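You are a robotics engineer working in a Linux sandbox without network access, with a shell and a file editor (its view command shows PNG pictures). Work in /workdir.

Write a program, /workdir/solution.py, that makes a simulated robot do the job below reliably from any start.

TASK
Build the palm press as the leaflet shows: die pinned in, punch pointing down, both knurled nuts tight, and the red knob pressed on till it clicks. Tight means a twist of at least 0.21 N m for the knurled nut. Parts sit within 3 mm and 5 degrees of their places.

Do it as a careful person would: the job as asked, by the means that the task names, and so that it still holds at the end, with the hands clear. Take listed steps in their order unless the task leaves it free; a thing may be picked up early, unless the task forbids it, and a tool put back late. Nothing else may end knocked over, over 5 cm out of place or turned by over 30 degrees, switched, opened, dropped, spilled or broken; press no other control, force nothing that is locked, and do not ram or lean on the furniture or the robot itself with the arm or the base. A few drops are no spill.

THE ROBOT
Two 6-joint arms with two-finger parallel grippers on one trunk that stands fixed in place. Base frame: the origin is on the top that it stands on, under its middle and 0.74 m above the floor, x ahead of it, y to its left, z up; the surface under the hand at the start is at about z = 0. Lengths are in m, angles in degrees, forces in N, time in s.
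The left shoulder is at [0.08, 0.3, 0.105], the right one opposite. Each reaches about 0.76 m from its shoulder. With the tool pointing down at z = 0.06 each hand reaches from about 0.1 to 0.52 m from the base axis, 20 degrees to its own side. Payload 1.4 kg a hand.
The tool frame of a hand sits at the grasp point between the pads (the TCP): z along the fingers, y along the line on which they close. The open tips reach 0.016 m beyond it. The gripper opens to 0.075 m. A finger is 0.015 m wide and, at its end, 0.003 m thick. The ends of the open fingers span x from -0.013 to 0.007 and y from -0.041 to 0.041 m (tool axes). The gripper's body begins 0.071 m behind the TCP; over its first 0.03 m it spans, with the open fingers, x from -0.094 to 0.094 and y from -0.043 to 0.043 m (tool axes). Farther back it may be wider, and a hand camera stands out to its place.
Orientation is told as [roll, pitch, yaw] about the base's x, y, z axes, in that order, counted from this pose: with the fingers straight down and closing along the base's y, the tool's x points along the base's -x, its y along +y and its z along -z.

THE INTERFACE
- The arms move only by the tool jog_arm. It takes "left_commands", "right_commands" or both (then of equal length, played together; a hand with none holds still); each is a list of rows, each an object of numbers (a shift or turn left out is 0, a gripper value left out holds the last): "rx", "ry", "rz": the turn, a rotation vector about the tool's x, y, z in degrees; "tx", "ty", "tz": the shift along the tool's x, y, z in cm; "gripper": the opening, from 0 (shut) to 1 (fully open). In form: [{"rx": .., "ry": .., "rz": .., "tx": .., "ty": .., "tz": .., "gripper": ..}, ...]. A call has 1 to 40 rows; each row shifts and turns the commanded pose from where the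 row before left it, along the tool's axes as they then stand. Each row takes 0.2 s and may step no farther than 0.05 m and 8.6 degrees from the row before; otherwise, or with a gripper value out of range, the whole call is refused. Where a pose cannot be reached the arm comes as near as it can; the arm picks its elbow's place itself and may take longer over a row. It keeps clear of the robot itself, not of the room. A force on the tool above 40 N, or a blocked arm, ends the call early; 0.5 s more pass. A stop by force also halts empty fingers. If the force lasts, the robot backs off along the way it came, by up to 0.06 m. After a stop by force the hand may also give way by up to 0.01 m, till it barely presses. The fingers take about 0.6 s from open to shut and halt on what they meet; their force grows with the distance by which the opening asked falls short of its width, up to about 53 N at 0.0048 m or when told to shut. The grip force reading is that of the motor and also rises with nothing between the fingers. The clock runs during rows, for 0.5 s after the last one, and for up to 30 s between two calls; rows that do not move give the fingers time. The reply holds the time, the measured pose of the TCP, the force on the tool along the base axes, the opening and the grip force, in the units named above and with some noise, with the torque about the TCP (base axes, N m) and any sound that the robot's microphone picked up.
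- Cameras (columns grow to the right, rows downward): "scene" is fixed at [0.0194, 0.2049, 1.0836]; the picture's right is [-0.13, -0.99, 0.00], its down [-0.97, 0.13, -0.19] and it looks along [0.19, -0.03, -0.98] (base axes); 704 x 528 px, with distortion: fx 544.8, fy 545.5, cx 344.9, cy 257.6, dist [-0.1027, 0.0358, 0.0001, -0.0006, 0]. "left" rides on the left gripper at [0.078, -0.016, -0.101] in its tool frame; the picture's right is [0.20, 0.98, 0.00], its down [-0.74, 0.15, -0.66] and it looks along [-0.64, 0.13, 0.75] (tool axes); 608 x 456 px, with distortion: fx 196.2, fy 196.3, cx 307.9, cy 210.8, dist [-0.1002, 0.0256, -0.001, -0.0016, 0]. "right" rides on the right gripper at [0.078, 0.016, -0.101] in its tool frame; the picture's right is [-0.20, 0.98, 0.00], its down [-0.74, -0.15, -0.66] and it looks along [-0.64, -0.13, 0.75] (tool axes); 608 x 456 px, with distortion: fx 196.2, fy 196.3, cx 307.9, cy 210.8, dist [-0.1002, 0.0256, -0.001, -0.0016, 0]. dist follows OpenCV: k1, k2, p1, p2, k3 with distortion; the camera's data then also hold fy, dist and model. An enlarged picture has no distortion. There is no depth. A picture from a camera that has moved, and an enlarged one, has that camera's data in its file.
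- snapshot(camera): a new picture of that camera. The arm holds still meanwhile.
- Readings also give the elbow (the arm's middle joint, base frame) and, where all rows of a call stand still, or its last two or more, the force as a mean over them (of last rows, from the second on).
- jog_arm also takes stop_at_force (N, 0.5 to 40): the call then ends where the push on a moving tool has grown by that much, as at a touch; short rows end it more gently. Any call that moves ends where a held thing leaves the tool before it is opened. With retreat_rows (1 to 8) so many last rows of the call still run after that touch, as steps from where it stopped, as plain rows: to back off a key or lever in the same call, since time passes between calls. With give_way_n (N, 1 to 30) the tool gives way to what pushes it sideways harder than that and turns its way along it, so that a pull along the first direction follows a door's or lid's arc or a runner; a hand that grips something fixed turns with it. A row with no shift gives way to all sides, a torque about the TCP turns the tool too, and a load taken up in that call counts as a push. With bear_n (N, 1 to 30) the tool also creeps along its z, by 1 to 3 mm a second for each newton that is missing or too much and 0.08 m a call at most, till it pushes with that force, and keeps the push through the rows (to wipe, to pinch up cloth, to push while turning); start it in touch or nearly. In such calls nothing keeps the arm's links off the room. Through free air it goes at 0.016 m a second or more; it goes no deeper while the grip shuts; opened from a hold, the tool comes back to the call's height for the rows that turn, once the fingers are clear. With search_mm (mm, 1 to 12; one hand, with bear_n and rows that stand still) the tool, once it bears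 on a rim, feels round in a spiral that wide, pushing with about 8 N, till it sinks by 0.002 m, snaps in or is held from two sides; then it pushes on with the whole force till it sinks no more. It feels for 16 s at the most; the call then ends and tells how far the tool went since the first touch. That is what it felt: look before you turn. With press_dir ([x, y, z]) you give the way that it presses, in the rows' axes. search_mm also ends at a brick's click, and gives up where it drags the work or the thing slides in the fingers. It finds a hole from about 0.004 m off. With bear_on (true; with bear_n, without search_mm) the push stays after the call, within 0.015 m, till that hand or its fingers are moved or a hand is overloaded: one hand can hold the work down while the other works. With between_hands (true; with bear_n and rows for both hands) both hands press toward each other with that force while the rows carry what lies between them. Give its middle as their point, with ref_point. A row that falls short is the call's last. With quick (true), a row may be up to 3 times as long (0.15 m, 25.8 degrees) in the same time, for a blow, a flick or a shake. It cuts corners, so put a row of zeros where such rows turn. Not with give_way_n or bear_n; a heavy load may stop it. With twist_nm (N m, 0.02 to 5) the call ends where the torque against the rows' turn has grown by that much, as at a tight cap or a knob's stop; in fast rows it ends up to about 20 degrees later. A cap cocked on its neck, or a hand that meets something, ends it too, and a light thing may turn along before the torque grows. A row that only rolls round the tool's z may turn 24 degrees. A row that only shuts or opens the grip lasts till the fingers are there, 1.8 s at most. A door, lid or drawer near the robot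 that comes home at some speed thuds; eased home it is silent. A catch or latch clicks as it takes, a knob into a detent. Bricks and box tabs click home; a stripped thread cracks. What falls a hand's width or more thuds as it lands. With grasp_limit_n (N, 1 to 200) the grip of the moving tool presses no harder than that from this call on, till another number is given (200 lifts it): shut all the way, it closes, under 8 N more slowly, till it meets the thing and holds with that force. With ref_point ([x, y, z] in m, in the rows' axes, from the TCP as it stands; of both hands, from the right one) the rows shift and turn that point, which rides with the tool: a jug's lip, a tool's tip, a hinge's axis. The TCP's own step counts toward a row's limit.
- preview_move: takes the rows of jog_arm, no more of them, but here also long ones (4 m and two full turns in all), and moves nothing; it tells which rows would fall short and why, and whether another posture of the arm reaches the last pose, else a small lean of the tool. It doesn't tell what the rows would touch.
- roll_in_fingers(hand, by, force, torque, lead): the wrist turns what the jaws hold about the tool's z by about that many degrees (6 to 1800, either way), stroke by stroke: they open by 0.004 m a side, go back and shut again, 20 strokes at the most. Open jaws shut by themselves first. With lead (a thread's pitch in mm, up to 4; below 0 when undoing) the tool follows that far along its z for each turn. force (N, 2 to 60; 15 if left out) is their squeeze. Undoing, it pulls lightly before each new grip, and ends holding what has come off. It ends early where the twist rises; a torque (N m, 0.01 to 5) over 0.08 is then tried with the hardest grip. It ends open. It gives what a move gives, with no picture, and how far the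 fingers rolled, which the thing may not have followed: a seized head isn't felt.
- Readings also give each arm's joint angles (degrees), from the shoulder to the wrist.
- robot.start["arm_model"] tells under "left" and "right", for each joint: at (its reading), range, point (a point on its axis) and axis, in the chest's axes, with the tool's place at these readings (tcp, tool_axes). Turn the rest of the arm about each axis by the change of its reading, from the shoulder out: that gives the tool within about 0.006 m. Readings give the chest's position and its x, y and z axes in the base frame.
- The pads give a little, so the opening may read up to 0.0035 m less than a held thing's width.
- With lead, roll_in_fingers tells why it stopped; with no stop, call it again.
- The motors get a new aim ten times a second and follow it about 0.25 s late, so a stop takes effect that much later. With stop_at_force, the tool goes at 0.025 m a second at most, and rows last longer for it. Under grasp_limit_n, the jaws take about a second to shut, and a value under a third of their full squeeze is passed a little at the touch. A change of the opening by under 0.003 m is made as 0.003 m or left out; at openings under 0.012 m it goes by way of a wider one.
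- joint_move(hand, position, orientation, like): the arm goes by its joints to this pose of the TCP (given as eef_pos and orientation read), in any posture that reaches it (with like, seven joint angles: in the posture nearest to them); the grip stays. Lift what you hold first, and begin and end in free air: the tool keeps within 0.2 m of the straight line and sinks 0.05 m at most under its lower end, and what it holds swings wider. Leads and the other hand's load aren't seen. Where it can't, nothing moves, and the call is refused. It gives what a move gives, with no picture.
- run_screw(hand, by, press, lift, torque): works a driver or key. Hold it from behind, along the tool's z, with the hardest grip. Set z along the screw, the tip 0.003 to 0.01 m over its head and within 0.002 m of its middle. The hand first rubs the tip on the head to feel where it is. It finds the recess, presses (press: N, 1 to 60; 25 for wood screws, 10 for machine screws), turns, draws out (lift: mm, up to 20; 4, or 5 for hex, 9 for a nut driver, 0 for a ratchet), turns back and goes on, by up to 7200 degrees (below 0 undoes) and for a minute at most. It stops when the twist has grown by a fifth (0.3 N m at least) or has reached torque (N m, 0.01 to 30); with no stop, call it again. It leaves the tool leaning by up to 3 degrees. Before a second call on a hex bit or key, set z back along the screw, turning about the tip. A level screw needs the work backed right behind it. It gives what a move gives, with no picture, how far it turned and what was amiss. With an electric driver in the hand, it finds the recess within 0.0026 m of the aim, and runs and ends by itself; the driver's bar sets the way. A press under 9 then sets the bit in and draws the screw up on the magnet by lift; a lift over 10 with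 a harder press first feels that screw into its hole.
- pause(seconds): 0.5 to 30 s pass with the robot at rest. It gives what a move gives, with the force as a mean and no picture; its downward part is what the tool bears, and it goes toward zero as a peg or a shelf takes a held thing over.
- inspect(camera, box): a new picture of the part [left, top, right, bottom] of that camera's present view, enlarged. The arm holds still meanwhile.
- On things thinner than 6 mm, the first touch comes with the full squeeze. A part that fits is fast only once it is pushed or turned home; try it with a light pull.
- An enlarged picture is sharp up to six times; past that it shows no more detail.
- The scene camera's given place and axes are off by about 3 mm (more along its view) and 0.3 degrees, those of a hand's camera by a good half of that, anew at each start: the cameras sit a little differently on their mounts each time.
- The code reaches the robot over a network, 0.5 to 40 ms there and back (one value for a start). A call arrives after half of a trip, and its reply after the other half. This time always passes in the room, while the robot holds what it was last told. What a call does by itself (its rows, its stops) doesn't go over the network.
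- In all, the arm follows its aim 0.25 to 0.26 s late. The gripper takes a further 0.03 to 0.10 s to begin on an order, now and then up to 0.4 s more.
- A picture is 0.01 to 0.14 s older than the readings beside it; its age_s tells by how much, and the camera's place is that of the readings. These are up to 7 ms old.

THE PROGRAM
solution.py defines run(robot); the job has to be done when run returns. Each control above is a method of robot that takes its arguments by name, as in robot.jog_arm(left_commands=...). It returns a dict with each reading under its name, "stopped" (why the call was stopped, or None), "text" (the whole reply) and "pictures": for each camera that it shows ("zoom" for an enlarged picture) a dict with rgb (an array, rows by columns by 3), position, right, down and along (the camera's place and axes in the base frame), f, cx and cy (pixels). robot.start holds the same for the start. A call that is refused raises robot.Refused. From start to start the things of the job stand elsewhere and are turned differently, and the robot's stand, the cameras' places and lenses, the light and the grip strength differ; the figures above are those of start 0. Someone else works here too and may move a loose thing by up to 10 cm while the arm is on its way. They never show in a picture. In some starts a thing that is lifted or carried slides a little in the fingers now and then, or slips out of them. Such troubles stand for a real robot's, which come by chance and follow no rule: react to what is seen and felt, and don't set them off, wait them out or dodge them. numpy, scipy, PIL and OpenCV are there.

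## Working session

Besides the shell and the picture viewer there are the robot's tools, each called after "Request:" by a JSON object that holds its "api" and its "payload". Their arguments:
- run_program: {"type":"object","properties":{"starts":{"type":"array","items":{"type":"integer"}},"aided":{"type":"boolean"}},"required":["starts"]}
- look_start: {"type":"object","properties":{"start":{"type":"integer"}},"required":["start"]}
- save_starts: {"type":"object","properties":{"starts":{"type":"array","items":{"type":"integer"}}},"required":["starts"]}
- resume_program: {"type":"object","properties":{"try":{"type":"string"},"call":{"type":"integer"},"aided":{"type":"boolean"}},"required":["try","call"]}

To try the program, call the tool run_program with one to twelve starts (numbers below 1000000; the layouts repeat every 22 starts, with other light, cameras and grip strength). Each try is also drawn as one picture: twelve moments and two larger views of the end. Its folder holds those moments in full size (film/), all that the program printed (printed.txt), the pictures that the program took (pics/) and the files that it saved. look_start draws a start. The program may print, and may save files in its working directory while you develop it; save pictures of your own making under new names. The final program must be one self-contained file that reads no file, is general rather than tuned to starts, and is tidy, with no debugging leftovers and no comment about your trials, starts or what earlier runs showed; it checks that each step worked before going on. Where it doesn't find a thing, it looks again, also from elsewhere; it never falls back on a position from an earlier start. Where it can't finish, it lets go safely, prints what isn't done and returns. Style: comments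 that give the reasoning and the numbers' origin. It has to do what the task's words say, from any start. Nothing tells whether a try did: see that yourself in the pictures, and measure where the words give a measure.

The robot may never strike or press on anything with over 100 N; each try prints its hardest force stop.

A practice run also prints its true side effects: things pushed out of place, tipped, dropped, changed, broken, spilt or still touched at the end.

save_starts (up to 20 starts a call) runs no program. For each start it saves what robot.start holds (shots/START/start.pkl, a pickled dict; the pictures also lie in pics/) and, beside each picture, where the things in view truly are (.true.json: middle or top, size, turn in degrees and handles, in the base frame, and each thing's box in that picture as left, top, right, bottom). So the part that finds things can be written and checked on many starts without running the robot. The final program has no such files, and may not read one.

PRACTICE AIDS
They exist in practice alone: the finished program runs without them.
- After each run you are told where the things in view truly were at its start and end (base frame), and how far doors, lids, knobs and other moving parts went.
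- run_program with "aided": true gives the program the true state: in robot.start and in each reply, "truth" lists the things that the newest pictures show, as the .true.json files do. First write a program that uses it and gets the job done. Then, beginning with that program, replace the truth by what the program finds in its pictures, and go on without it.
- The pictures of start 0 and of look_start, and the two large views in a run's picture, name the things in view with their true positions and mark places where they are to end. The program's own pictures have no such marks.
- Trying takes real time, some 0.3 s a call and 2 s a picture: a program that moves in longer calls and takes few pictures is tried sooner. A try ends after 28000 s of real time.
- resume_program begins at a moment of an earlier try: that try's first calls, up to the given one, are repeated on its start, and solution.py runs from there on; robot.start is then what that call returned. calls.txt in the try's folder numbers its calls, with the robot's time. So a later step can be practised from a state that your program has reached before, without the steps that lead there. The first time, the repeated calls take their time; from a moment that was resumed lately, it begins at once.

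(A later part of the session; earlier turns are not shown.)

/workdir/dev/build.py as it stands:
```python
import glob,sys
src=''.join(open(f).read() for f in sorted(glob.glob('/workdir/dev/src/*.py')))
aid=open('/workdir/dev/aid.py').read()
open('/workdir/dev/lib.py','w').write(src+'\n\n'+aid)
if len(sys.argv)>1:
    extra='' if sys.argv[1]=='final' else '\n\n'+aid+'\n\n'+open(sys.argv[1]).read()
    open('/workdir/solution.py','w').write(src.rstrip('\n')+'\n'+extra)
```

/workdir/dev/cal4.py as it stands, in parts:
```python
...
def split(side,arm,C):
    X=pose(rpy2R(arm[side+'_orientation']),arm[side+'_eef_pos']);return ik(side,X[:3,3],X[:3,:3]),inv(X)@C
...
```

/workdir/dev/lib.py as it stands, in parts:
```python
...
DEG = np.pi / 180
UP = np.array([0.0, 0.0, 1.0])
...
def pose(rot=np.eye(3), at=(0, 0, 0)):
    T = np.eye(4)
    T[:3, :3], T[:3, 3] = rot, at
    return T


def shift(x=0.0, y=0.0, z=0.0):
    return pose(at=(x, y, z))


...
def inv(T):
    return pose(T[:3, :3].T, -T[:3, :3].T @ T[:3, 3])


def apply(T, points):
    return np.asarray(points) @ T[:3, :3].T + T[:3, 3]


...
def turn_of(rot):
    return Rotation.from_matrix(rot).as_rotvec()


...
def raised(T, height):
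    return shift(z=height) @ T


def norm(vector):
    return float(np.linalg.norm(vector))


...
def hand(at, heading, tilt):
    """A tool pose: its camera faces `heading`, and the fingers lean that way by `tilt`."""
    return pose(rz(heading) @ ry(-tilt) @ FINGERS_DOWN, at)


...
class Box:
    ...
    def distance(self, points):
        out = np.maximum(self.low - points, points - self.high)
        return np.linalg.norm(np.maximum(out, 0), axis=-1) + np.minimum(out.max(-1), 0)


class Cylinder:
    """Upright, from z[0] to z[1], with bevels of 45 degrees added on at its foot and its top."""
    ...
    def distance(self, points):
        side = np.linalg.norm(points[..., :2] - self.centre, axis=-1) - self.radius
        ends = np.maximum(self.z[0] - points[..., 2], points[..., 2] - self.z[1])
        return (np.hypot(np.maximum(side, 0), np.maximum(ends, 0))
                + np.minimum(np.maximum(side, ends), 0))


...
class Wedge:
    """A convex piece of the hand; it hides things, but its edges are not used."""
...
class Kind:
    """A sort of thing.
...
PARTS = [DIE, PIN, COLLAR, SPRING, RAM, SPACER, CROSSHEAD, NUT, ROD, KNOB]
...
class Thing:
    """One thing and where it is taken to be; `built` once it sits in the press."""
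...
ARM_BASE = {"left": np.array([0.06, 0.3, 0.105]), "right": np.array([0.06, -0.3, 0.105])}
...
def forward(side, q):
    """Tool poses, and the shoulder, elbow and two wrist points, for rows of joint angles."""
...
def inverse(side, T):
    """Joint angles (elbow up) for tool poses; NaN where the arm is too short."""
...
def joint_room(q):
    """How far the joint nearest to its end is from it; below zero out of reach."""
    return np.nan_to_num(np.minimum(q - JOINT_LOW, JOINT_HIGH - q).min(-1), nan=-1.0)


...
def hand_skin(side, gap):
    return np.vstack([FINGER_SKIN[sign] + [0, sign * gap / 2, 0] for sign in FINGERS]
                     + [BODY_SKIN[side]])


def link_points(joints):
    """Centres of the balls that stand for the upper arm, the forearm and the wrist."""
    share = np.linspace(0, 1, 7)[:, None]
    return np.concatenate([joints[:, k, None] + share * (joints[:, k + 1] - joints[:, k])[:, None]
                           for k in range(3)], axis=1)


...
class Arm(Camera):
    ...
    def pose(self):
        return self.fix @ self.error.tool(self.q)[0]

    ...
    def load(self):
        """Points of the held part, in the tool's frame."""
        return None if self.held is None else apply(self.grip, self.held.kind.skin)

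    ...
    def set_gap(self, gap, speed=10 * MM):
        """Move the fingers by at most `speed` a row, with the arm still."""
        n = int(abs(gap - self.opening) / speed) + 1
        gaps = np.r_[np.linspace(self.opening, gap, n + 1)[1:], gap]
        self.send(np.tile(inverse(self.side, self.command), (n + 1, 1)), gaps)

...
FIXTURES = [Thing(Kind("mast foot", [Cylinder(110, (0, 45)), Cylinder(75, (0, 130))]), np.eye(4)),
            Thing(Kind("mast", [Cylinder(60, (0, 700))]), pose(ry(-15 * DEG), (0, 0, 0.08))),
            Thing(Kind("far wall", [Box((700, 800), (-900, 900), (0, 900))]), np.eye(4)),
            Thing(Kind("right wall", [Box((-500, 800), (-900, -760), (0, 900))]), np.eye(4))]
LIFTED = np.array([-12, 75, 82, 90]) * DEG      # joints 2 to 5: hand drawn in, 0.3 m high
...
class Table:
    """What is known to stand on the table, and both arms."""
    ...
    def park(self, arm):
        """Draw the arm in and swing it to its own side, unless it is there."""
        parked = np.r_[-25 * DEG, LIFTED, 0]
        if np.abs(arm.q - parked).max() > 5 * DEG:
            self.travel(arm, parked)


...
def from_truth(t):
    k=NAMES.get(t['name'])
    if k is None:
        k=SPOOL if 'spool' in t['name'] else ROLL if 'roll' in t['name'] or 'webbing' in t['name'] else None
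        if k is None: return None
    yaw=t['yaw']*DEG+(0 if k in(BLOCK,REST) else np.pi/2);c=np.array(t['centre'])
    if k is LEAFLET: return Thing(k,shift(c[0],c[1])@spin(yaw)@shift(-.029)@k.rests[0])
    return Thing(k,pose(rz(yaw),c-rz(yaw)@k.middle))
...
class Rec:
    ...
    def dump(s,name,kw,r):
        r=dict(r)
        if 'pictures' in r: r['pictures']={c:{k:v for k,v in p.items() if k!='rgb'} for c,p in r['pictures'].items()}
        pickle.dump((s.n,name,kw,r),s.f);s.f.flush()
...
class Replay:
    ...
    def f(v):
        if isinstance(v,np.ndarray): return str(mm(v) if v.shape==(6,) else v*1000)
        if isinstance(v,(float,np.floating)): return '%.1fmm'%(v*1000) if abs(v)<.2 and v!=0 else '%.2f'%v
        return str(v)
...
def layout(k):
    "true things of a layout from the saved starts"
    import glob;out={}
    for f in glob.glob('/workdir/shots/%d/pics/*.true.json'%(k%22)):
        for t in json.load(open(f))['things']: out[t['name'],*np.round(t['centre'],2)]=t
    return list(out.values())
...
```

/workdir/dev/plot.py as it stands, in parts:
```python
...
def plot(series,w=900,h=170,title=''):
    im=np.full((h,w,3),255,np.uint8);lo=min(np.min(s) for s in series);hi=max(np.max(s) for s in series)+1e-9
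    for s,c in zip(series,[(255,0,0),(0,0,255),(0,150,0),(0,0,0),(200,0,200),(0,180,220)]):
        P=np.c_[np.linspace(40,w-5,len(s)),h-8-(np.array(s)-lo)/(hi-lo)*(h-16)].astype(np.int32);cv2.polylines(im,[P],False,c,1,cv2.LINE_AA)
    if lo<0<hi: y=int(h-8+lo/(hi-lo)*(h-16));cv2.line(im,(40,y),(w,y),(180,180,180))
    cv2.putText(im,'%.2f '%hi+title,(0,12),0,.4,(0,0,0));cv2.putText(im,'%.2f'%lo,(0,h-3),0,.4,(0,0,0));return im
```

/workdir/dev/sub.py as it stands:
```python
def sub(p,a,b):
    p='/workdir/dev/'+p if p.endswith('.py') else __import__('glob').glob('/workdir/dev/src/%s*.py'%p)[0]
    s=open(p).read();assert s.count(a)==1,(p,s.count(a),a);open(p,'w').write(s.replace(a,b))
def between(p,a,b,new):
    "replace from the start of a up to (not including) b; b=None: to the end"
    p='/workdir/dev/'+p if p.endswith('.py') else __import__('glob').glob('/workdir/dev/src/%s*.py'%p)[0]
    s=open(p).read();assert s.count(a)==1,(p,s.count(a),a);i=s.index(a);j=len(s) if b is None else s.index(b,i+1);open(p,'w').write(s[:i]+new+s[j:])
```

View /workdir/runs/030_start72/film.png

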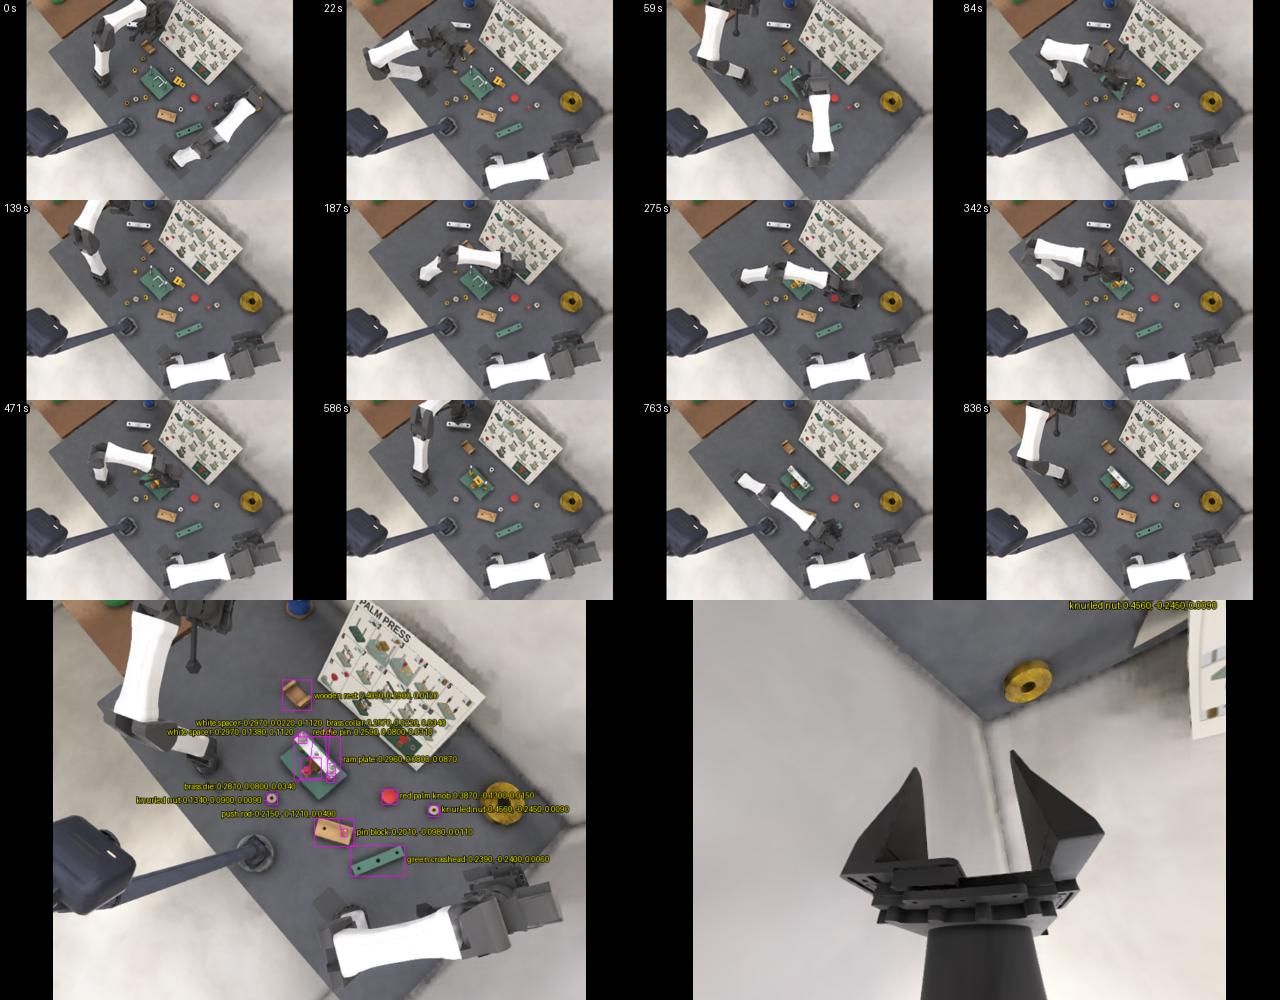

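```bash
cd /workdir/dev; python3 - <<'EOF'
from lib import *
for k in range(22):
    L=layout(k);out=[]
    for t in L:
        c=np.array(t['centre']);x=from_truth(t)
        if x is None or x.kind not in PARTS: continue
        d=min(norm(c[:2]-f[:2]) for f in ARM_BASE.values())
        if d<.2 or norm(c[:2])<.11: out.append('%s(%.3f,%.3f)r%.0f'%(x.kind.name[:6],c[0],c[1],d*1000))
    print(k,sum(from_truth(t) is not None and from_truth(t).kind in PARTS for t in L),*out)
EOF
cat > t_pv.py <<'EOF'
def run(robot):
    table=Table(robot);arm=table.arms[0]
    for a in table.arms: table.park(a)
    def rows(Ts):
        now=arm.command;out=[]
        for T in Ts:
            st=inv(now)@T;now=T
            out.append(dict(zip(("tx","ty","tz","rx","ry","rz"),map(float,np.r_[st[:3,3]*100,turn_of(st[:3,:3])/DEG]))))
        return out
    for Ts in ([hand((.14,.22,.0),45*DEG,20*DEG)],[hand((.14,.22,.15),45*DEG,20*DEG),hand((.14,.22,.0),45*DEG,20*DEG),hand((.2,.22,.0),45*DEG,20*DEG),hand((.14,.25,.0),45*DEG,20*DEG),hand((.3,.25,.0),45*DEG,20*DEG)],
               [hand((.14,.3,.02),0,-37*DEG)],[hand((.3,.3,.02),0,0)],[hand((.2,-.2,.02),0,0)],[hand((.2,.3,.02),0,-37*DEG)]+[hand((x,.3,.02),0,-37*DEG) for x in np.arange(.19,.11,-.01)]):
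        t0=time.time();r=robot.preview_move(left_commands=rows(Ts));print(time.time()-t0,{k:v for k,v in r.items() if k!='pictures'},'\n')
EOF
python3 build.py t_pv.py
```

```text
0 14 ram pl(0.198,0.298)r138 knurle(0.141,0.139)r180
1 14 push r(0.187,-0.215)r153 collar(0.105,0.191)r118 knob(0.244,-0.332)r187
2 14 ram pl(0.167,0.428)r167 spring(0.255,0.342)r199 knob(0.229,-0.262)r173
3 14 die pi(0.227,-0.224)r183 spring(0.237,0.369)r190 knob(0.193,-0.297)r133
4 14 ram pl(0.206,0.207)r173 knob(0.221,-0.301)r161 knurle(0.157,-0.287)r98
5 13 push r(0.228,-0.213)r189 collar(0.094,-0.027)r275 collar(0.138,0.307)r78 spring(0.239,0.293)r179 spacer(0.055,-0.125)r175
6 13 crossh(0.239,-0.240)r189 collar(0.082,0.105)r196
7 14 push r(0.141,-0.172)r151 knurle(0.185,-0.307)r125
8 13 ram pl(0.198,0.177)r185 collar(0.171,0.322)r113 spacer(0.135,-0.131)r185 knob(0.160,-0.371)r123 knurle(0.095,-0.025)r277
9 14 die(0.142,0.190)r137 die pi(0.115,0.122)r186 ram pl(0.221,0.384)r182 push r(0.209,-0.195)r182 spring(0.227,0.246)r176 knob(0.094,0.033)r269
10 14 push r(0.228,-0.309)r168 collar(0.109,0.194)r117
11 13 push r(0.163,-0.221)r130 spacer(0.180,-0.292)r120
12 14 push r(0.203,-0.325)r145 spring(0.236,0.309)r176 spacer(0.227,-0.386)r188 spacer(0.201,-0.187)r181 knurle(0.135,-0.160)r159
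13 13 push r(0.224,-0.251)r171 spacer(0.009,-0.448)r157 knob(-0.015,-0.187)r136
14 14 die(0.238,0.329)r180 die pi(0.119,-0.235)r88 collar(0.171,0.162)r177
15 14 spacer(0.078,0.062)r239 collar(0.222,0.263)r166 spring(0.140,0.437)r159 spacer(0.064,-0.125)r175
16 14 spacer(0.033,-0.163)r140
17 13 die(0.109,-0.013)r291 die pi(0.235,-0.244)r184 collar(0.087,0.153)r149 collar(0.059,0.059)r241 spring(0.133,0.220)r108 knob(0.041,-0.081)r220 knurle(0.244,-0.331)r187
18 14 die pi(0.154,-0.232)r116 collar(0.148,0.236)r109 spacer(0.208,-0.343)r154 spacer(0.113,-0.126)r182
19 13 die pi(0.139,-0.264)r87 ram pl(0.194,0.235)r149
20 14 push r(0.201,-0.167)r194 collar(0.219,0.326)r161 spacer(0.233,-0.236)r184
21 14 die pi(0.137,0.170)r151 crossh(0.195,-0.387)r161 spring(0.143,0.448)r170
```

Request:
{"api": "run_program", "payload": {"starts": [71], "aided": true}}

```text
start 71: the program ran to its end; ended at 7 s after 8 calls; force stops 0; side effects: none; picture: runs/031_start71/film.png
truly, at the start (base frame, m): brass die middle [0.122, 0.075, 0.01], turned -167.0 degrees; ram plate middle [0.364, 0.308, 0.019], turned -138.0 degrees; green crosshead middle [0.383, -0.202, 0.006], turned 35.0 degrees; push rod middle [0.228, -0.213, 0.049], turned -102.0 degrees; brass collar middle [0.094, -0.027, 0.01], turned -128.0 degrees; yellow press spring middle [0.196, 0.068, 0.02], turned -33.0 degrees; white spacer middle [0.391, 0.017, 0.014], turned 151.0 degrees; brass collar middle [0.138, 0.307, 0.01], turned -118.0 degrees; yellow press spring middle [0.239, 0.293, 0.02], turned -168.0 degrees; white spacer middle [0.055, -0.125, 0.014], turned -37.0 degrees; red palm knob middle [0.35, -0.405, 0.015], turned -78.0 degrees; knurled nut middle [0.265, 0.119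, 0.009], turned 158.0 degrees; knurled nut middle [0.441, 0.036, 0.009], turned 58.0 degrees; wooden rest middle [0.405, 0.19, 0.012], turned -90.0 degrees; pin block middle [0.234, -0.186, 0.011], turned -102.0 degrees; blue cord spool middle [0.635, 0.44, 0.045], turned -90.0 degrees
truly, at the end (base frame, m): brass die middle [0.122, 0.075, 0.01], turned -167.0 degrees; ram plate middle [0.364, 0.308, 0.019], turned -138.0 degrees; green crosshead middle [0.383, -0.202, 0.006], turned 35.0 degrees; push rod middle [0.228, -0.213, 0.049], turned -102.0 degrees; brass collar middle [0.094, -0.027, 0.01], turned -128.0 degrees; yellow press spring middle [0.196, 0.068, 0.02], turned -33.0 degrees; white spacer middle [0.391, 0.017, 0.014], turned 151.0 degrees; brass collar middle [0.138, 0.307, 0.01], turned -118.0 degrees; yellow press spring middle [0.239, 0.293, 0.02], turned -168.0 degrees; white spacer middle [0.055, -0.125, 0.014], turned -37.0 degrees; red palm knob middle [0.35, -0.405, 0.015], turned -78.0 degrees; knurled nut middle [0.441, 0.036, 0.009], turned 58.0 degrees; pin block middle [0.234, -0.186, 0.011], turned -102.0 degrees; wooden rest middle [0.405, 0.19, 0.012], turned -90.0 degrees; blue cord spool middle [0.635, 0.44, 0.045], turned -90.0 degrees; yellow webbing roll middle [0.625, -0.47, 0.013], turned -90.0 degrees
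 (row 7: the arm would meet the robot's body; short by 0.011 m and 0.0 degrees; no clear posture reaches the last pose from here; it does with the tool turned by [-17.0, 21.0, 13.0] degrees about the base axes)", 'truth': [{'name': 'brass die', 'centre': [0.122, 0.075, 0.01], 'size': [0.044, 0.068, 0.02], 'yaw': -167.0, 'tilt': 0, 'foot_top_z': [0.0, 0.02]}, {'name': 'ram plate', 'centre': [0.364, 0.308, 0.019], 'size': [0.15, 0.032, 0.038], 'yaw': -138.0, 'tilt': 0, 'foot_top_z': [0.0, 0.038]}, {'name': 'green crosshead', 'centre': [0.383, -0.202, 0.006], 'size': [0.15, 0.03, 0.012], 'yaw': 35.0, 'tilt': 0, 'foot_top_z': [0.0, 0.012]}, {'name': 'push rod', 'centre': [0.228, -0.213, 0.049], 'size': [0.01, 0.01, 0.085], 'yaw': -102.0, 'tilt': 0, 'foot_top_z': [0.006, 0.091]}, {'name': 'brass collar', 'centre': [0.094, -0.027, 0.01], 'size': [0.022, 0.021, 0.02], 'yaw': -128.0, 'tilt': 0, 'foot_top_z': [0.0, 0.02]}, {'name': 'yellow press spring', 'centre': [0.196, 0.068, 0.02], 'size': [0.021, 0.02, 0.04], 'yaw': -33.0, 'tilt': 0, 'foot_top_z': [0.0, 0.04]}, {'name': 'white spacer', 'centre': [0.391, 0.017, 0.014], 'size': [0.022, 0.021, 0.028], 'yaw': 151.0, 'tilt': 0, 'foot_top_z': [0.0, 0.028]}, {'name': 'brass collar', 'centre': [0.138, 0.307, 0.01], 'size': [0.022, 0.021, 0.02], 'yaw': -118.0, 'tilt': 0, 'foot_top_z': [0.0, 0.02]}, {'name': 'yellow press spring', 'centre': [0.239, 0.293, 0.02], 'size': [0.021, 0.02, 0.04], 'yaw': -168.0, 'tilt': 0, 'foot_top_z': [0.0, 0.04]}, {'name': 'white spacer', 'centre': [0.055, -0.125, 0.014], 'size': [0.022, 0.021, 0.028], 'yaw': -37.0, 'tilt': 0, 'foot_top_z': [0.0, 0.028]}, {'name': 'red palm knob', 'centre': [0.35, -0.405, 0.015], 'size': [0.042, 0.042, 0.03], 'yaw': -78.0, 'tilt': 0, 'foot_top_z': [0.0, 0.03]}, {'name': 'knurled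 nut', 'centre': [0.265, 0.119, 0.009], 'size': [0.029, 0.028, 0.018], 'yaw': 158.0, 'tilt': 0, 'foot_top_z': [0.0, 0.018]}, {'name': 'knurled nut', 'centre': [0.441, 0.036, 0.009], 'size': [0.029, 0.028, 0.018], 'yaw': 58.0, 'tilt': 0, 'foot_top_z': [0.0, 0.018]}, {'name': 'pin block', 'centre': [0.234, -0.186, 0.011], 'size': [0.1, 0.05, 0.022], 'yaw': -102.0, 'tilt': 0, 'foot_top_z': [0.0, 0.022]}, {'name': 'wooden rest', 'centre': [0.405, 0.19, 0.012], 'size': [0.084, 0.048, 0.024], 'yaw': -90.0, 'tilt': 0, 'foot_top_z': [0.0, 0.024]}, {'name': 'blue cord spool', 'centre': [0.635, 0.44, 0.045], 'size': [0.092, 0.092, 0.09], 'yaw': -90.0, 'tilt': 0, 'foot_top_z': [0.0, 0.09]}]}
```

```bash
cd /workdir/dev; python3 - <<'EOF'
import re
s=open('/workdir/runs/031_start71/printed.txt').read()
for l in s.split('\n'):
    if l.strip(): print(l.split("'truth'")[0][:1200],'\n')
EOF
ls /workdir/runs/031_start71/film | head -3; ls /workdir/runs/030_start71/pics | head -5
```

```text
0.2930006980895996 {'stopped': None, 'text': "left hand would fall short: row 1 (row 1: the arm would meet the robot's body; short by 0.104 m and 6.0 degrees; no clear posture reaches the last pose from here; it does with the tool turned by [-1.0, 29.0, 7.0] degrees about the base axes)", 'left hand would fall short': "row 1 (row 1: the arm would meet the robot's body; short by 0.104 m and 6.0 degrees; no clear posture reaches the last pose from here; it does with the tool turned by [-1.0, 29.0, 7.0] degrees about the base axes)",  

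0.13643860816955566 {'stopped': None, 'text': 'left hand would fall short: row 1, 2, 3, 4, 5 (row 1: joint 4 at its end (1 is at the shoulder); short by 0.117 m and 10.0 degrees; another posture of the arm reaches the last pose)', 'left hand would fall short': 'row 1, 2, 3, 4, 5 (row 1: joint 4 at its end (1 is at the shoulder); short by 0.117 m and 10.0 degrees; another posture of the arm reaches the last pose)',  

0.06254243850708008 {'stopped': None, 'text': "left hand would fall short: row 1 (row 1: the arm would meet the robot's body; short by 0.035 m and 8.0 degrees; no clear posture reaches the last pose from here; it does with the tool turned by [-8.0, 11.0, 6.0] degrees about the base axes)", 'left hand would fall short': "row 1 (row 1: the arm would meet the robot's body; short by 0.035 m and 8.0 degrees; no clear posture reaches the last pose from here; it does with the tool turned by [-8.0, 11.0, 6.0] degrees about the base axes)",  

0.05542135238647461 {'stopped': None, 'text': 'every row is in reach', 'every row is in reach': '',  

0.0624086856842041 {'stopped': None, 'text': 'left hand would fall short: row 1 (row 1: joint 4 at its end (1 is at the shoulder); short by 0.034 m and 2.0 degrees; no clear posture reaches the last pose from here; it does with the tool turned by [-15.0, 0.0, 0.0] degrees about the base axes)', 'left hand would fall short': 'row 1 (row 1: joint 4 at its end (1 is at the shoulder); short by 0.034 m and 2.0 degrees; no clear posture reaches the last pose from here; it does with the tool turned by [-15.0, 0.0, 0.0] degrees about the base axes)',  

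0.08159446716308594 {'stopped': None, 'text': "left hand would fall short: row 7, 8, 9 (row 7: the arm would meet the robot's body; short by 0.011 m and 0.0 degrees; no clear posture reaches the last pose from here; it does with the tool turned by [-17.0, 21.0, 13.0] degrees about the base axes)", 'left hand would fall short': "row 7, 8, 9 (row 7: the arm would meet the robot's body; short by 0.011 m and 0.0 degrees; no clear posture reaches the last pose from here; it does with the tool turned by [-17.0, 21.0, 13.0] degrees about the base axes)",  

00_0s.png
01_0s.png
02_0s.png
000_left.json
000_left.png
000_right.json
000_right.png
000_scene.json
```

View /workdir/runs/031_start71/film.png

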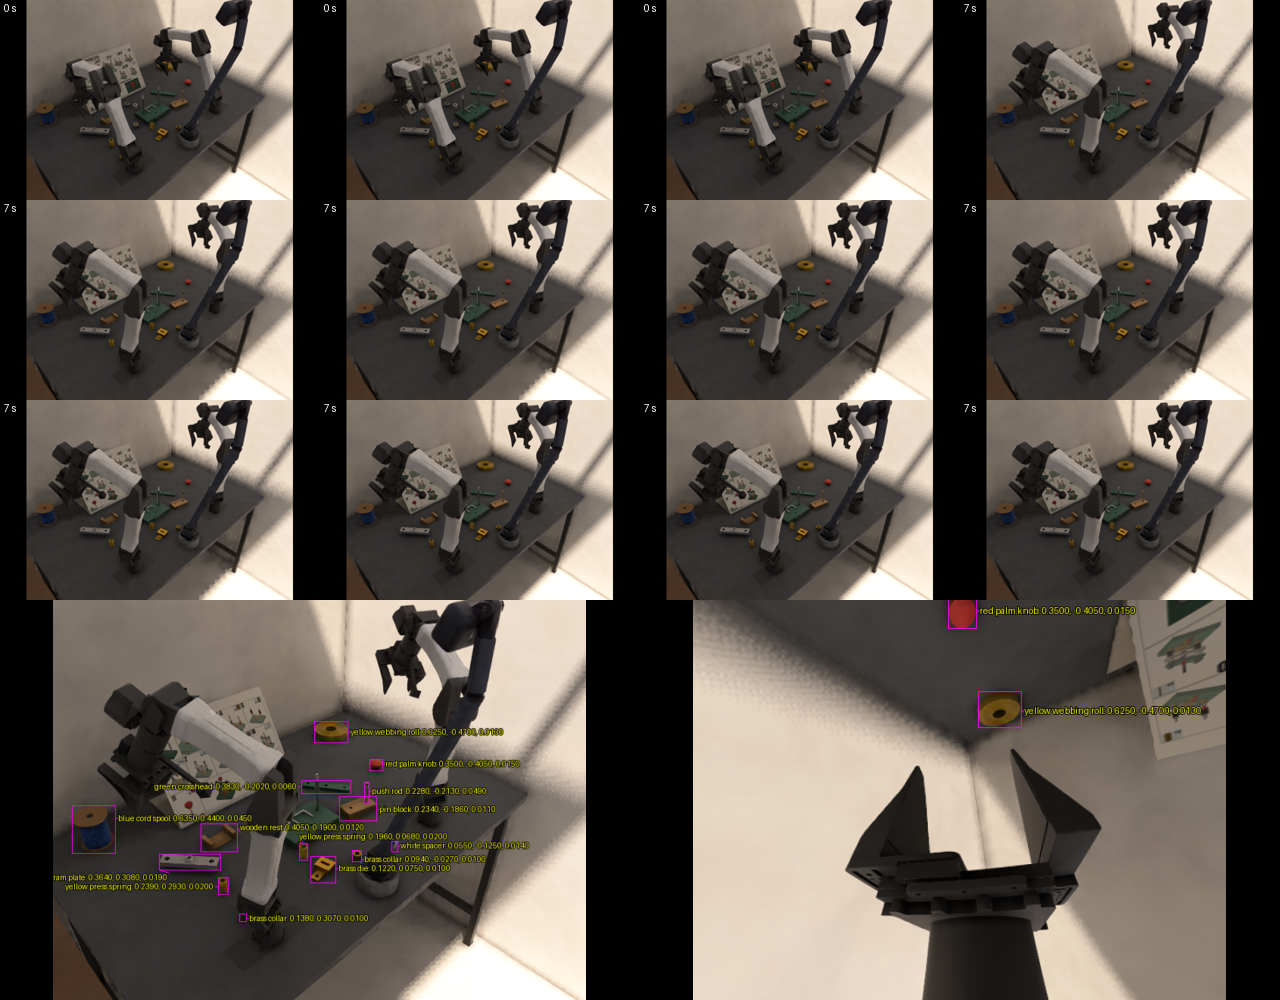

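```bash
cd /workdir/dev; cat > t_pv.py <<'EOF'
def run(robot):
    table=Table(robot);arm=table.arms[0];t0=time.time()
    for a in table.arms: table.park(a)
    def rows(Ts):
        now=arm.command;out=[]
        for T in Ts:
            st=inv(now)@T;now=T
            out.append(dict(zip(("tx","ty","tz","rx","ry","rz"),map(float,np.r_[st[:3,3]*100,turn_of(st[:3,:3])/DEG]))))
        return out
    rng=np.random.default_rng(0);data=[]
    for gap in (.036,.075):
      arm.set_gap(gap);got=0
      for it in range(20000):
        if got>=(700 if gap<.05 else 200) or time.time()-t0>400: break
        what=rng.choice(3,p=[.6,.25,.15]);c=[np.array([.06,.3,0]),np.array([.06,-.3,0]),np.zeros(3)][what]
        phi=rng.uniform(-150,150)*DEG if what==0 else rng.uniform(-10,110)*DEG
        d=np.array([np.cos(phi),np.sin(phi),0]);z=rng.choice([.015,.03,.06]);head=rng.uniform(-np.pi,np.pi);tilt=rng.uniform(-44,50)*DEG
        Ts=np.array([hand(c+d*r+UP*z,head,tilt) for r in np.arange(.24,.04,-.006)])
        q=inverse('left',Ts);ok=joint_room(q)>2*DEG
        if not ok.any(): continue
        a=ok.argmax();b=a+np.argmin(np.r_[ok[a:],False])
        if b-a<10: continue
        Ts=Ts[a:b][:33];q0=q[a];up=inverse('left',raised(Ts[0],.03))[0]
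        if not joint_room(up)>DEG: continue
        lift=np.r_[q0[0],LIFTED,q0[5]]
        pre=forward('left',np.vstack([np.linspace(arm.q,lift,4)[1:],np.linspace(lift,up,5)[1:]]))[0]
        try: r=robot.preview_move(left_commands=rows([*pre,*Ts]))
        except robot.Refused as e: continue
        got+=1;data.append((gap,what,len(pre),Ts,r['text'].split("'truth'")[0][:400]))
    pickle.dump(data,open('pv.pkl','wb'));print(len(data),time.time()-t0)
EOF
python3 build.py t_pv.py
```

```text
(no output)
```

Request:
{"api": "run_program", "payload": {"starts": [71]}}

```text
start 71: the program ran to its end; ended at 21 s after 904 calls; force stops 0; side effects: none; picture: runs/032_start71/film.png
truly, at the start (base frame, m): brass die middle [0.122, 0.075, 0.01], turned -167.0 degrees; ram plate middle [0.364, 0.308, 0.019], turned -138.0 degrees; green crosshead middle [0.383, -0.202, 0.006], turned 35.0 degrees; push rod middle [0.228, -0.213, 0.049], turned -102.0 degrees; brass collar middle [0.094, -0.027, 0.01], turned -128.0 degrees; yellow press spring middle [0.196, 0.068, 0.02], turned -33.0 degrees; white spacer middle [0.391, 0.017, 0.014], turned 151.0 degrees; brass collar middle [0.138, 0.307, 0.01], turned -118.0 degrees; yellow press spring middle [0.239, 0.293, 0.02], turned -168.0 degrees; white spacer middle [0.055, -0.125, 0.014], turned -37.0 degrees; red palm knob middle [0.35, -0.405, 0.015], turned -78.0 degrees; knurled nut middle [0.265, 0.119, 0.009], turned 158.0 degrees; knurled nut middle [0.441, 0.036, 0.009], turned 58.0 degrees; wooden rest middle [0.405, 0.19, 0.012], turned -90.0 degrees; pin block middle [0.234, -0.186, 0.011], turned -102.0 degrees; blue cord spool middle [0.635, 0.44, 0.045], turned -90.0 degrees
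truly, at the end (base frame, m): brass die middle [0.122, 0.075, 0.01], turned -167.0 degrees; ram plate middle [0.364, 0.308, 0.019], turned -138.0 degrees; green crosshead middle [0.383, -0.202, 0.006], turned 35.0 degrees; push rod middle [0.228, -0.213, 0.049], turned -102.0 degrees; brass collar middle [0.094, -0.027, 0.01], turned -128.0 degrees; yellow press spring middle [0.196, 0.068, 0.02], turned -33.0 degrees; white spacer middle [0.391, 0.017, 0.014], turned 151.0 degrees; brass collar middle [0.138, 0.307, 0.01], turned -118.0 degrees; yellow press spring middle [0.239, 0.293, 0.02], turned -168.0 degrees; white spacer middle [0.055, -0.125, 0.014], turned -37.0 degrees; red palm knob middle [0.35, -0.405, 0.015], turned -78.0 degrees; knurled nut middle [0.441, 0.036, 0.009], turned 58.0 degrees; pin block middle [0.234, -0.186, 0.011], turned -102.0 degrees; wooden rest middle [0.405, 0.19, 0.012], turned -90.0 degrees; blue cord spool middle [0.635, 0.44, 0.045], turned -90.0 degrees; yellow webbing roll middle [0.625, -0.47, 0.013], turned -90.0 degrees
900 172.14561200141907
```

```bash
cd /workdir/dev; cat > o_pv.py <<'EOF'
from lib import *
import collections
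D=pickle.load(open('/workdir/runs/032_start71/pv.pkl','rb'));B=[];F=[];cnt=collections.Counter()
for gap,what,npre,Ts,text in D:
    m=re.search(r'\(row (\d+): (.*?); short by ([\d.]+) m and ([\d.]+)',text)
    if not m: cnt[what,'ok']+=1;F.append((gap,what,Ts[-1]));continue
    k=int(m[1])-1-npre;why=m[2][:30];cnt[what,why,k>0]+=1
    if k>0 and 'meet' in why:
        d=Ts[k-1,:3,3]-Ts[k,:3,3];B.append((gap,what,pose(at=d/norm(d)*min(float(m[3]),.009))@Ts[k],why,float(m[3])))
for k,v in sorted(cnt.items(),key=str): print(k,v)
pickle.dump((B,F),open('pv2.pkl','wb'))
print(np.percentile([b[4] for b in B],[0,10,50,90,100])*1000)
import matplotlib;matplotlib.use('Agg');import matplotlib.pyplot as plt
fig,ax=plt.subplots(2,3,figsize=(18,12))
for j,(what,c) in enumerate(((0,(.06,.3)),(1,(.06,-.3)),(2,(0,0)))):
    P=np.vstack([apply(T,hand_skin('left',g)) for g,w,T,*_ in B+F if w==what])-[*c,0]
    for i,(lo,hi) in enumerate(((0,.04),(.06,.11))):
        p=P[(P[:,2]>lo)&(P[:,2]<hi)];ax[i,j].plot(p[:,0],p[:,1],',');ax[i,j].set_xlim(-.2,.2);ax[i,j].set_ylim(-.2,.2);ax[i,j].grid();ax[i,j].set_title(f'{what} z {lo}-{hi}')
plt.tight_layout();plt.savefig('/workdir/view/pv.png',dpi=70)
EOF
python3 o_pv.py
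```

```text
(0, "the arm would meet the robot's", False) 107
(0, "the arm would meet the robot's", True) 479
(0, 'ok') 28
(1, "the arm would meet the robot's", False) 38
(1, "the arm would meet the robot's", True) 51
(1, 'ok') 12
(1, 'the arm would meet the other a', False) 1
(1, 'the arm would meet the other a', True) 13
(2, "the arm would meet the robot's", False) 65
(2, "the arm would meet the robot's", True) 99
(2, 'joint 4 at its end (1 is at th', False) 1
(2, 'ok') 6
[ 3.  4.  6.  9. 10.]Traceback (most recent call last):
  File "/workdir/dev/o_pv.py", line 13, in <module>
    import matplotlib;matplotlib.use('Agg');import matplotlib.pyplot as plt
    ^^^^^^^^^^^^^^^^^
ModuleNotFoundError: No module named 'matplotlib'
```

```bash
cd /workdir/dev; cat > o_pv2.py <<'EOF'
from lib import *
B,F=pickle.load(open('pv2.pkl','rb'))
rowsimg=[]
def panel(p,a,b,title,off=(0,0)):
    im=np.full((400,400,3),255,np.uint8)
    for g in range(0,401,50): im[g-1:g,:]=200;im[:,g-1:g]=200
    u=np.round((p[:,a]-off[0])*1000+200).astype(int);v=np.round(200-(p[:,b]-off[1])*1000).astype(int);k=(u>=0)&(u<400)&(v>=0)&(v<400);im[v[k],u[k]]=(160,0,0)
    cv2.putText(im,title,(5,15),0,.5,(0,0,255));return im
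for what,c in ((0,(.06,.3)),(2,(0,0))):
    P=np.vstack([apply(T,hand_skin('left',g)) for g,w,T,*_ in B+F if w==what])-[*c,0]
    r=[panel(P[(P[:,2]>lo)&(P[:,2]<hi)],0,1,f'{what} z {lo}-{hi}') for lo,hi in ((0,.025),(.05,.07),(.09,.12))]
    r.append(panel(P[np.abs(P[:,0])<.025],1,2,'y-z',(0,.15)))
    rowsimg.append(np.hstack(r))
cv2.imwrite('/workdir/view/pv.png',np.vstack(rowsimg))
EOF
python3 o_pv2.py
```

```text
(no output)
```

View /workdir/view/pv.png

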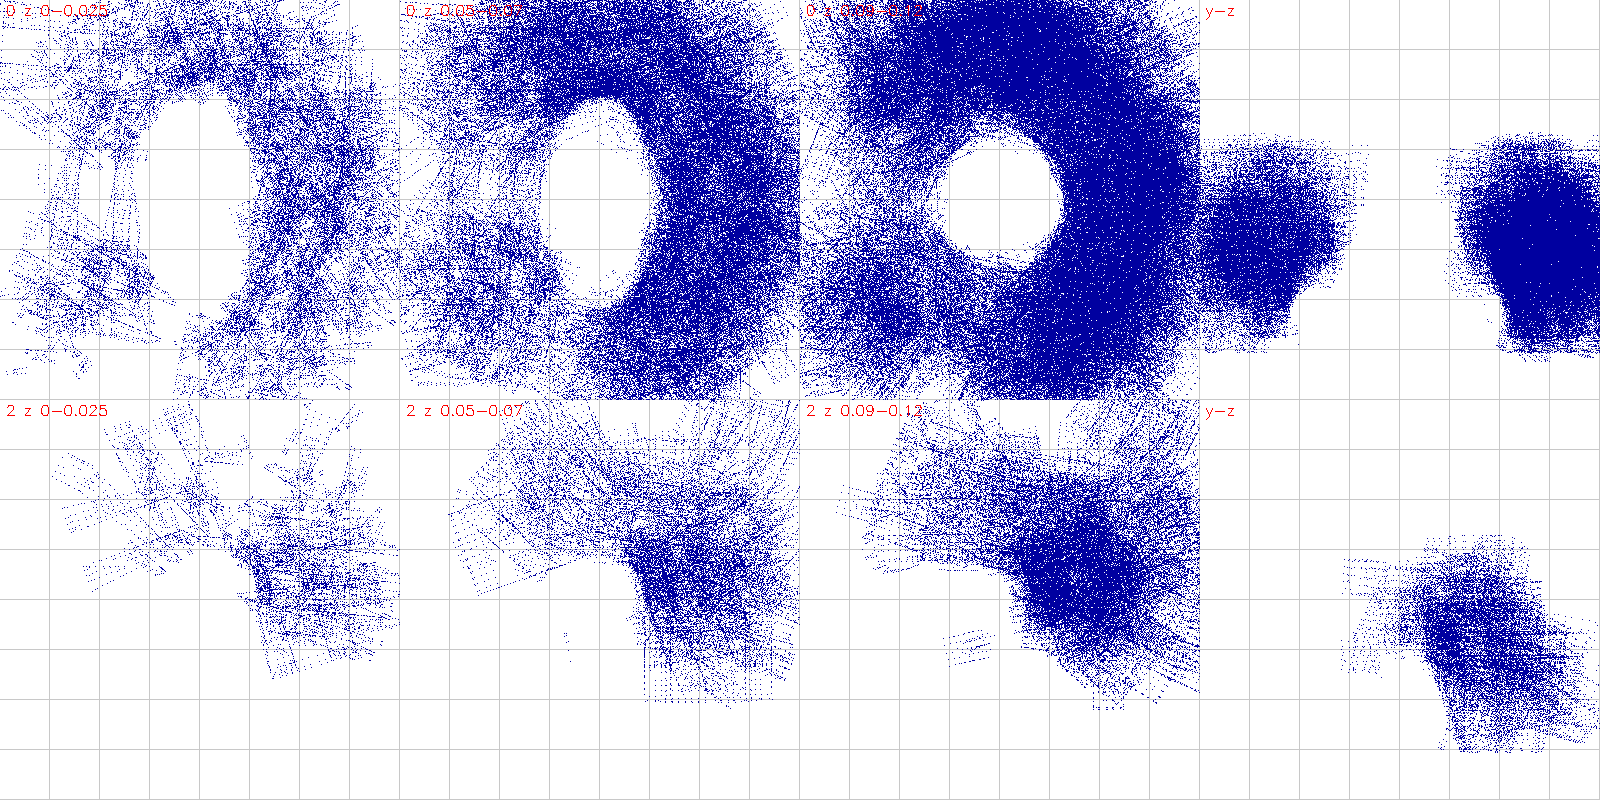

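```bash
cd /workdir/dev; cat src/20_shapes.py | sed -n 1,145p | grep -v '^\s*$' | head -130; cat > o_pv3.py <<'EOF'
from lib import *
B,F=pickle.load(open('pv2.pkl','rb'))
foot=Kind('f',[Wedge([(x,y,z) for x in(-36,36) for y in(-100,100) for z in (0,20)]+[(x,y,67) for x in(-33,33) for y in(-33,33)]),Cylinder(90,(0,140))])
for what in (0,1,2):
    rows=[]
    for g,w,T,why,_ in B:
        if w!=what: continue
        things=[Thing(foot,shift(.06,.3)),Thing(foot,shift(.06,-.3))]+FIXTURES[:2]
        S=hand_skin('left',g);P=apply(T,S);d=np.array([t.distance(P) for t in things]);i,k=np.unravel_index(d.argmin(),d.shape)
        J=forward('left',inverse('left',T))[1];L=link_points(J)[0];dl=np.min([t.distance(L[7:]) for t in things])
        up=np.linalg.norm(L[:7,None]-P[None],axis=2).min()
        rows.append((d.min()*1000,i,*S[k]*1000,*(P[k]-things[i].T[:3,3])*1000,dl*1000,up*1000,g*1000,'other' in why))
    R=np.array(rows);print(what,len(R),np.percentile(R[:,0],[0,5,25,50,75,95,100]))
    for name,m in (('tip',R[:,4]>-10),('finger',(R[:,4]<=-10)&(R[:,4]>-63)),('cam',(R[:,4]<=-63)&(R[:,2]>30)),('back',(R[:,4]<=-63)&(R[:,2]<-60)),('mid',(R[:,4]<=-63)&(R[:,2]>=-60)&(R[:,2]<=30))):
        for nm,mm_ in (('low',R[:,7]<70),('high',R[:,7]>=70)):
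            for gg in (36,75):
                x=R[m&mm_&(abs(R[:,10]-gg)<1)&(R[:,11]==0),0]
                if len(x): print('   ',name,nm,gg,len(x),np.percentile(x,[0,10,50,90,100]).round())
EOF
python3 o_pv3.py
```

```text
# ---------------------------------------------------------------- solids
# Every thing is a few boxes and cylinders in a frame of its own, given in mm. The same solids
# serve to draw its edges, to tell what it hides and to keep the hand clear of it.
SKIN = 0.2 * MM     # an edge lying on a solid's surface does not count as hidden by that solid
class Box:
    def __init__(self, x, y, z, paint=None, edges=True):
        self.low, self.high = np.array([x, y, z], float).T * MM
        self.paint, self.edges = paint, edges
        self.corners = np.array(list(itertools.product(*zip(self.low, self.high))))
    def outline(self, eye, step):
        """Points and directions along the edges that border a face turned to the eye."""
        points, along = [np.zeros((0, 3))], [np.zeros((0, 3))]
        for a, b, c in ((0, 1, 2), (1, 2, 0), (2, 0, 1)):
            n = max(2, int((self.high[a] - self.low[a]) / step))
            run = self.low[a] + (np.arange(n) + 0.5) / n * (self.high[a] - self.low[a])
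            faces = [((self.low[k], eye[k] < self.low[k]), (self.high[k], eye[k] > self.high[k]))
                     for k in (b, c)]
            for (at_b, sees_b), (at_c, sees_c) in itertools.product(*faces):
                if sees_b or sees_c:
                    p = np.empty((n, 3))
                    p[:, a], p[:, b], p[:, c] = run, at_b, at_c
                    points.append(p)
                    along.append(np.tile(np.eye(3)[a], (n, 1)))
        return np.vstack(points), np.vstack(along)
    def hides(self, eye, points):
        ray = points - eye
        ray[np.abs(ray) < 1e-9] = 1e-9
        a, b = (self.low + SKIN - eye) / ray, (self.high - SKIN - eye) / ray
        enter, leave = np.minimum(a, b).max(1), np.maximum(a, b).min(1)
        return (enter < leave) & (enter < 1) & (leave > 0)
    def distance(self, points):
        out = np.maximum(self.low - points, points - self.high)
        return np.linalg.norm(np.maximum(out, 0), axis=-1) + np.minimum(out.max(-1), 0)
class Cylinder:
    """Upright, from z[0] to z[1], with bevels of 45 degrees added on at its foot and its top."""
    def __init__(self, diameter, z, paint=None, at=(0, 0), edges=True, bevels=(0, 0)):
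        self.centre, self.radius, self.z = np.array(at) * MM, diameter * MM / 2, np.array(z) * MM
        self.paint, self.edges, self.bevels = paint, edges, np.array(bevels) * MM
        self.corners = np.vstack([self.rim(height, 16)[0] for height in self.z + self.bevels * [-1, 1]])
    def rim(self, height, n):
        angle = (np.arange(n) + 0.5) * 2 * np.pi / n
        out = np.c_[np.cos(angle), np.sin(angle), np.zeros(n)]
        return np.r_[self.centre, height] + self.radius * out, np.cross(UP, out), out
    def outline(self, eye, step):
        """The seen parts of both rims and the two lines where the side turns away."""
        points, along = [], []
        for height, bevel, sense in zip(self.z, self.bevels, (-1, 1)):
            p, t, out = self.rim(height, max(12, int(2 * np.pi * self.radius / step)))
            side, face = ((eye - p) * out).sum(1), (eye[2] - height) * sense
            rims = [(p, (side > 0) | (face + side * (bevel > 0) > 0))]
            if bevel:
                rims.append((p + bevel * (sense * UP - out), (face + side > 0) | (face > bevel)))
            points += [rim[seen] for rim, seen in rims]
            along += [t[seen] for _, seen in rims]
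        off = eye[:2] - self.centre
        if norm(off) > 1.05 * self.radius:
            n = max(2, int((self.z[1] - self.z[0]) / step))
            run = self.z[0] + (np.arange(n) + 0.5) / n * (self.z[1] - self.z[0])
            for side in (1, -1):
                angle = np.arctan2(off[1], off[0]) + side * np.arccos(self.radius / norm(off))
                foot = self.centre + self.radius * np.array([np.cos(angle), np.sin(angle)])
                points.append(np.c_[np.tile(foot, (n, 1)), run])
                along.append(np.tile(UP, (n, 1)))
        return np.vstack(points), np.vstack(along)
    def hides(self, eye, points):
        ray, off = points - eye, eye[:2] - self.centre
        ray[np.abs(ray) < 1e-9] = 1e-9
        a, b = (ray[:, :2] ** 2).sum(1), ray[:, :2] @ off
        square = b * b - a * (off @ off - (self.radius - SKIN) ** 2)
        root = np.sqrt(np.maximum(square, 0))
        foot, top = (self.z[0] + SKIN - eye[2]) / ray[:, 2], (self.z[1] - SKIN - eye[2]) / ray[:, 2]
        enter = np.maximum((-b - root) / a, np.minimum(foot, top))
        leave = np.minimum((-b + root) / a, np.maximum(foot, top))
        return (square > 0) & (enter < leave) & (enter < 1) & (leave > 0)
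    def distance(self, points):
        side = np.linalg.norm(points[..., :2] - self.centre, axis=-1) - self.radius
        ends = np.maximum(self.z[0] - points[..., 2], points[..., 2] - self.z[1])
        return (np.hypot(np.maximum(side, 0), np.maximum(ends, 0))
                + np.minimum(np.maximum(side, ends), 0))
class Circle(Cylinder):
    """The rim of a hole or an inlay, on a face that looks up (facing 1) or down (-1)."""
    def __init__(self, diameter, z, at=(0, 0), facing=1, paint=None):
        super().__init__(diameter, (z, z), paint, at)
        self.facing = facing
    def outline(self, eye, step):
        p, t, _ = self.rim(self.z[0], max(12, int(2 * np.pi * self.radius / step)))
        n = len(p) if (eye[2] - self.z[0]) * self.facing > 0 else 0
        return p[:n], t[:n]
    def hides(self, eye, points):
        return np.zeros(len(points), bool)
    def distance(self, points):
        return np.ones(points.shape[:-1])
class Wedge:
    """A convex piece of the hand; it hides things, but its edges are not used."""
    def __init__(self, corners):
        self.corners, self.paint, self.edges = np.array(corners, float) * MM, None, False
        planes = np.unique(ConvexHull(self.corners).equations.round(9), axis=0)
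        self.normals, self.offsets = planes[:, :3], planes[:, 3]
    def hides(self, eye, points):
        rate = (points - eye) @ self.normals.T
        rate[np.abs(rate) < 1e-9] = 1e-9
        cut = -(self.normals @ eye + self.offsets) / rate
        enter, leave = np.where(rate < 0, cut, 0).max(1), np.where(rate > 0, cut, 1).min(1)
        return enter < leave
def surface_points(solids, step=6 * MM):
    """Points spread over the solids' surfaces, for tests of clearance."""
    found = []
    for solid in solids:
        if isinstance(solid, Circle):
            continue
        points = [solid.corners]
        for triangle in solid.corners[ConvexHull(solid.corners).simplices]:
            n = int(max(norm(triangle[k] - triangle[k - 1]) for k in range(3)) / step * 2) + 1
            shares = [(i, j, n - i - j) for i in range(n + 1) for j in range(n + 1 - i)]
            points.append(np.array(shares) / n @ triangle)
        points = np.vstack(points)
        first = np.unique(np.round(points / step), axis=0, return_index=True)[1]
        found.append(points[np.union1d(first, np.arange(len(solid.corners)))])
    return np.vstack(found)Traceback (most recent call last):
  File "/workdir/dev/o_pv3.py", line 9, in <module>
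    S=hand_skin('left',g);P=apply(T,S);d=np.array([t.distance(P) for t in things]);i,k=np.unravel_index(d.argmin(),d.shape)
                                                   ~~~~~~~~~~^^^
  File "/workdir/dev/lib.py", line 385, in distance
    return np.min([solid.distance(local) for solid in self.kind.solids
                   ^^^^^^^^^^^^^^
AttributeError: 'Wedge' object has no attribute 'distance'
```

```bash
cd /workdir/dev; python3 - <<'EOF'
from sub import *
sub('20','''    """A convex piece of the hand; it hides things, but its edges are not used."""''','''    """A convex piece of the robot; it hides things, but its edges are not used."""''')
sub('20','''        return enter < leave

''','''        return enter < leave

    def distance(self, points):
        return (points @ self.normals.T + self.offsets).max(-1)

''')
EOF
python3 build.py; python3 o_pv3.py
```

```text
0 479 [-15.33   0.04   9.76  15.01  19.79  25.51  32.75]
    tip low 36 107 [-6. -0. 14. 26. 33.]
    tip low 75 25 [-4.  0. 11. 24. 28.]
    finger low 36 86 [-1.  6. 13. 24. 32.]
    finger low 75 30 [ 4.  8. 14. 21. 30.]
    finger high 36 38 [-6. 14. 19. 24. 26.]
    finger high 75 7 [18. 18. 20. 23. 23.]
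    cam low 36 25 [-15.  -0.  12.  21.  27.]
    cam low 75 6 [-3.  1.  8. 13. 14.]
    cam high 36 83 [ 2. 10. 17. 24. 30.]
    cam high 75 26 [ 3.  7. 15. 21. 25.]
    back low 36 9 [-7. -5.  6. 15. 21.]
    back low 75 2 [-3. -1.  3.  8. 10.]
    back high 36 2 [16. 17. 19. 22. 23.]
    back high 75 3 [21. 21. 22. 22. 22.]
    mid low 75 1 [12. 12. 12. 12. 12.]
    mid high 36 22 [ 5. 11. 17. 23. 25.]
    mid high 75 7 [14. 16. 20. 23. 24.]
1 64 [-28.32  -0.9    7.69  13.33  19.62  27.51  28.86]
    tip low 36 19 [-0.  0.  9. 26. 29.]
    tip low 75 9 [ 1.  4. 11. 24. 29.]
    finger low 36 11 [ 8. 11. 15. 27. 27.]
    finger low 75 1 [8. 8. 8. 8. 8.]
    finger high 36 5 [-1.  0.  5. 25. 28.]
    finger high 75 1 [19. 19. 19. 19. 19.]
    cam low 36 3 [-14.  -8.  18.  21.  22.]
    cam high 36 1 [-28. -28. -28. -28. -28.]
    back low 36 1 [-5. -5. -5. -5. -5.]
2 99 [-24.92 -20.56 -11.37  -5.38  -2.04   9.34  13.95]
    tip low 36 12 [-12.  -9.   0.   4.   7.]
    tip low 75 4 [-7. -6. -2.  3.  4.]
    finger low 36 15 [-14.  -4.  -3.   9.  13.]
    finger low 75 7 [-12.  -8.  -3.   4.  14.]
    finger high 36 28 [-22. -17.  -8.  -1.  11.]
    finger high 75 3 [-18. -17. -14.  -8.  -6.]
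    cam low 36 1 [-1. -1. -1. -1. -1.]
    cam low 75 1 [-14. -14. -14. -14. -14.]
    cam high 36 9 [-25. -19.  -8.  -5.  -2.]
    cam high 75 2 [-23. -23. -23. -22. -22.]
    back low 36 3 [-8. -7. -4. -2. -1.]
    back high 36 11 [-14. -13.  -9.  -3.  13.]
    back high 75 1 [-9. -9. -9. -9. -9.]
    mid high 36 2 [-5. -4.  1.  5.  7.]
```

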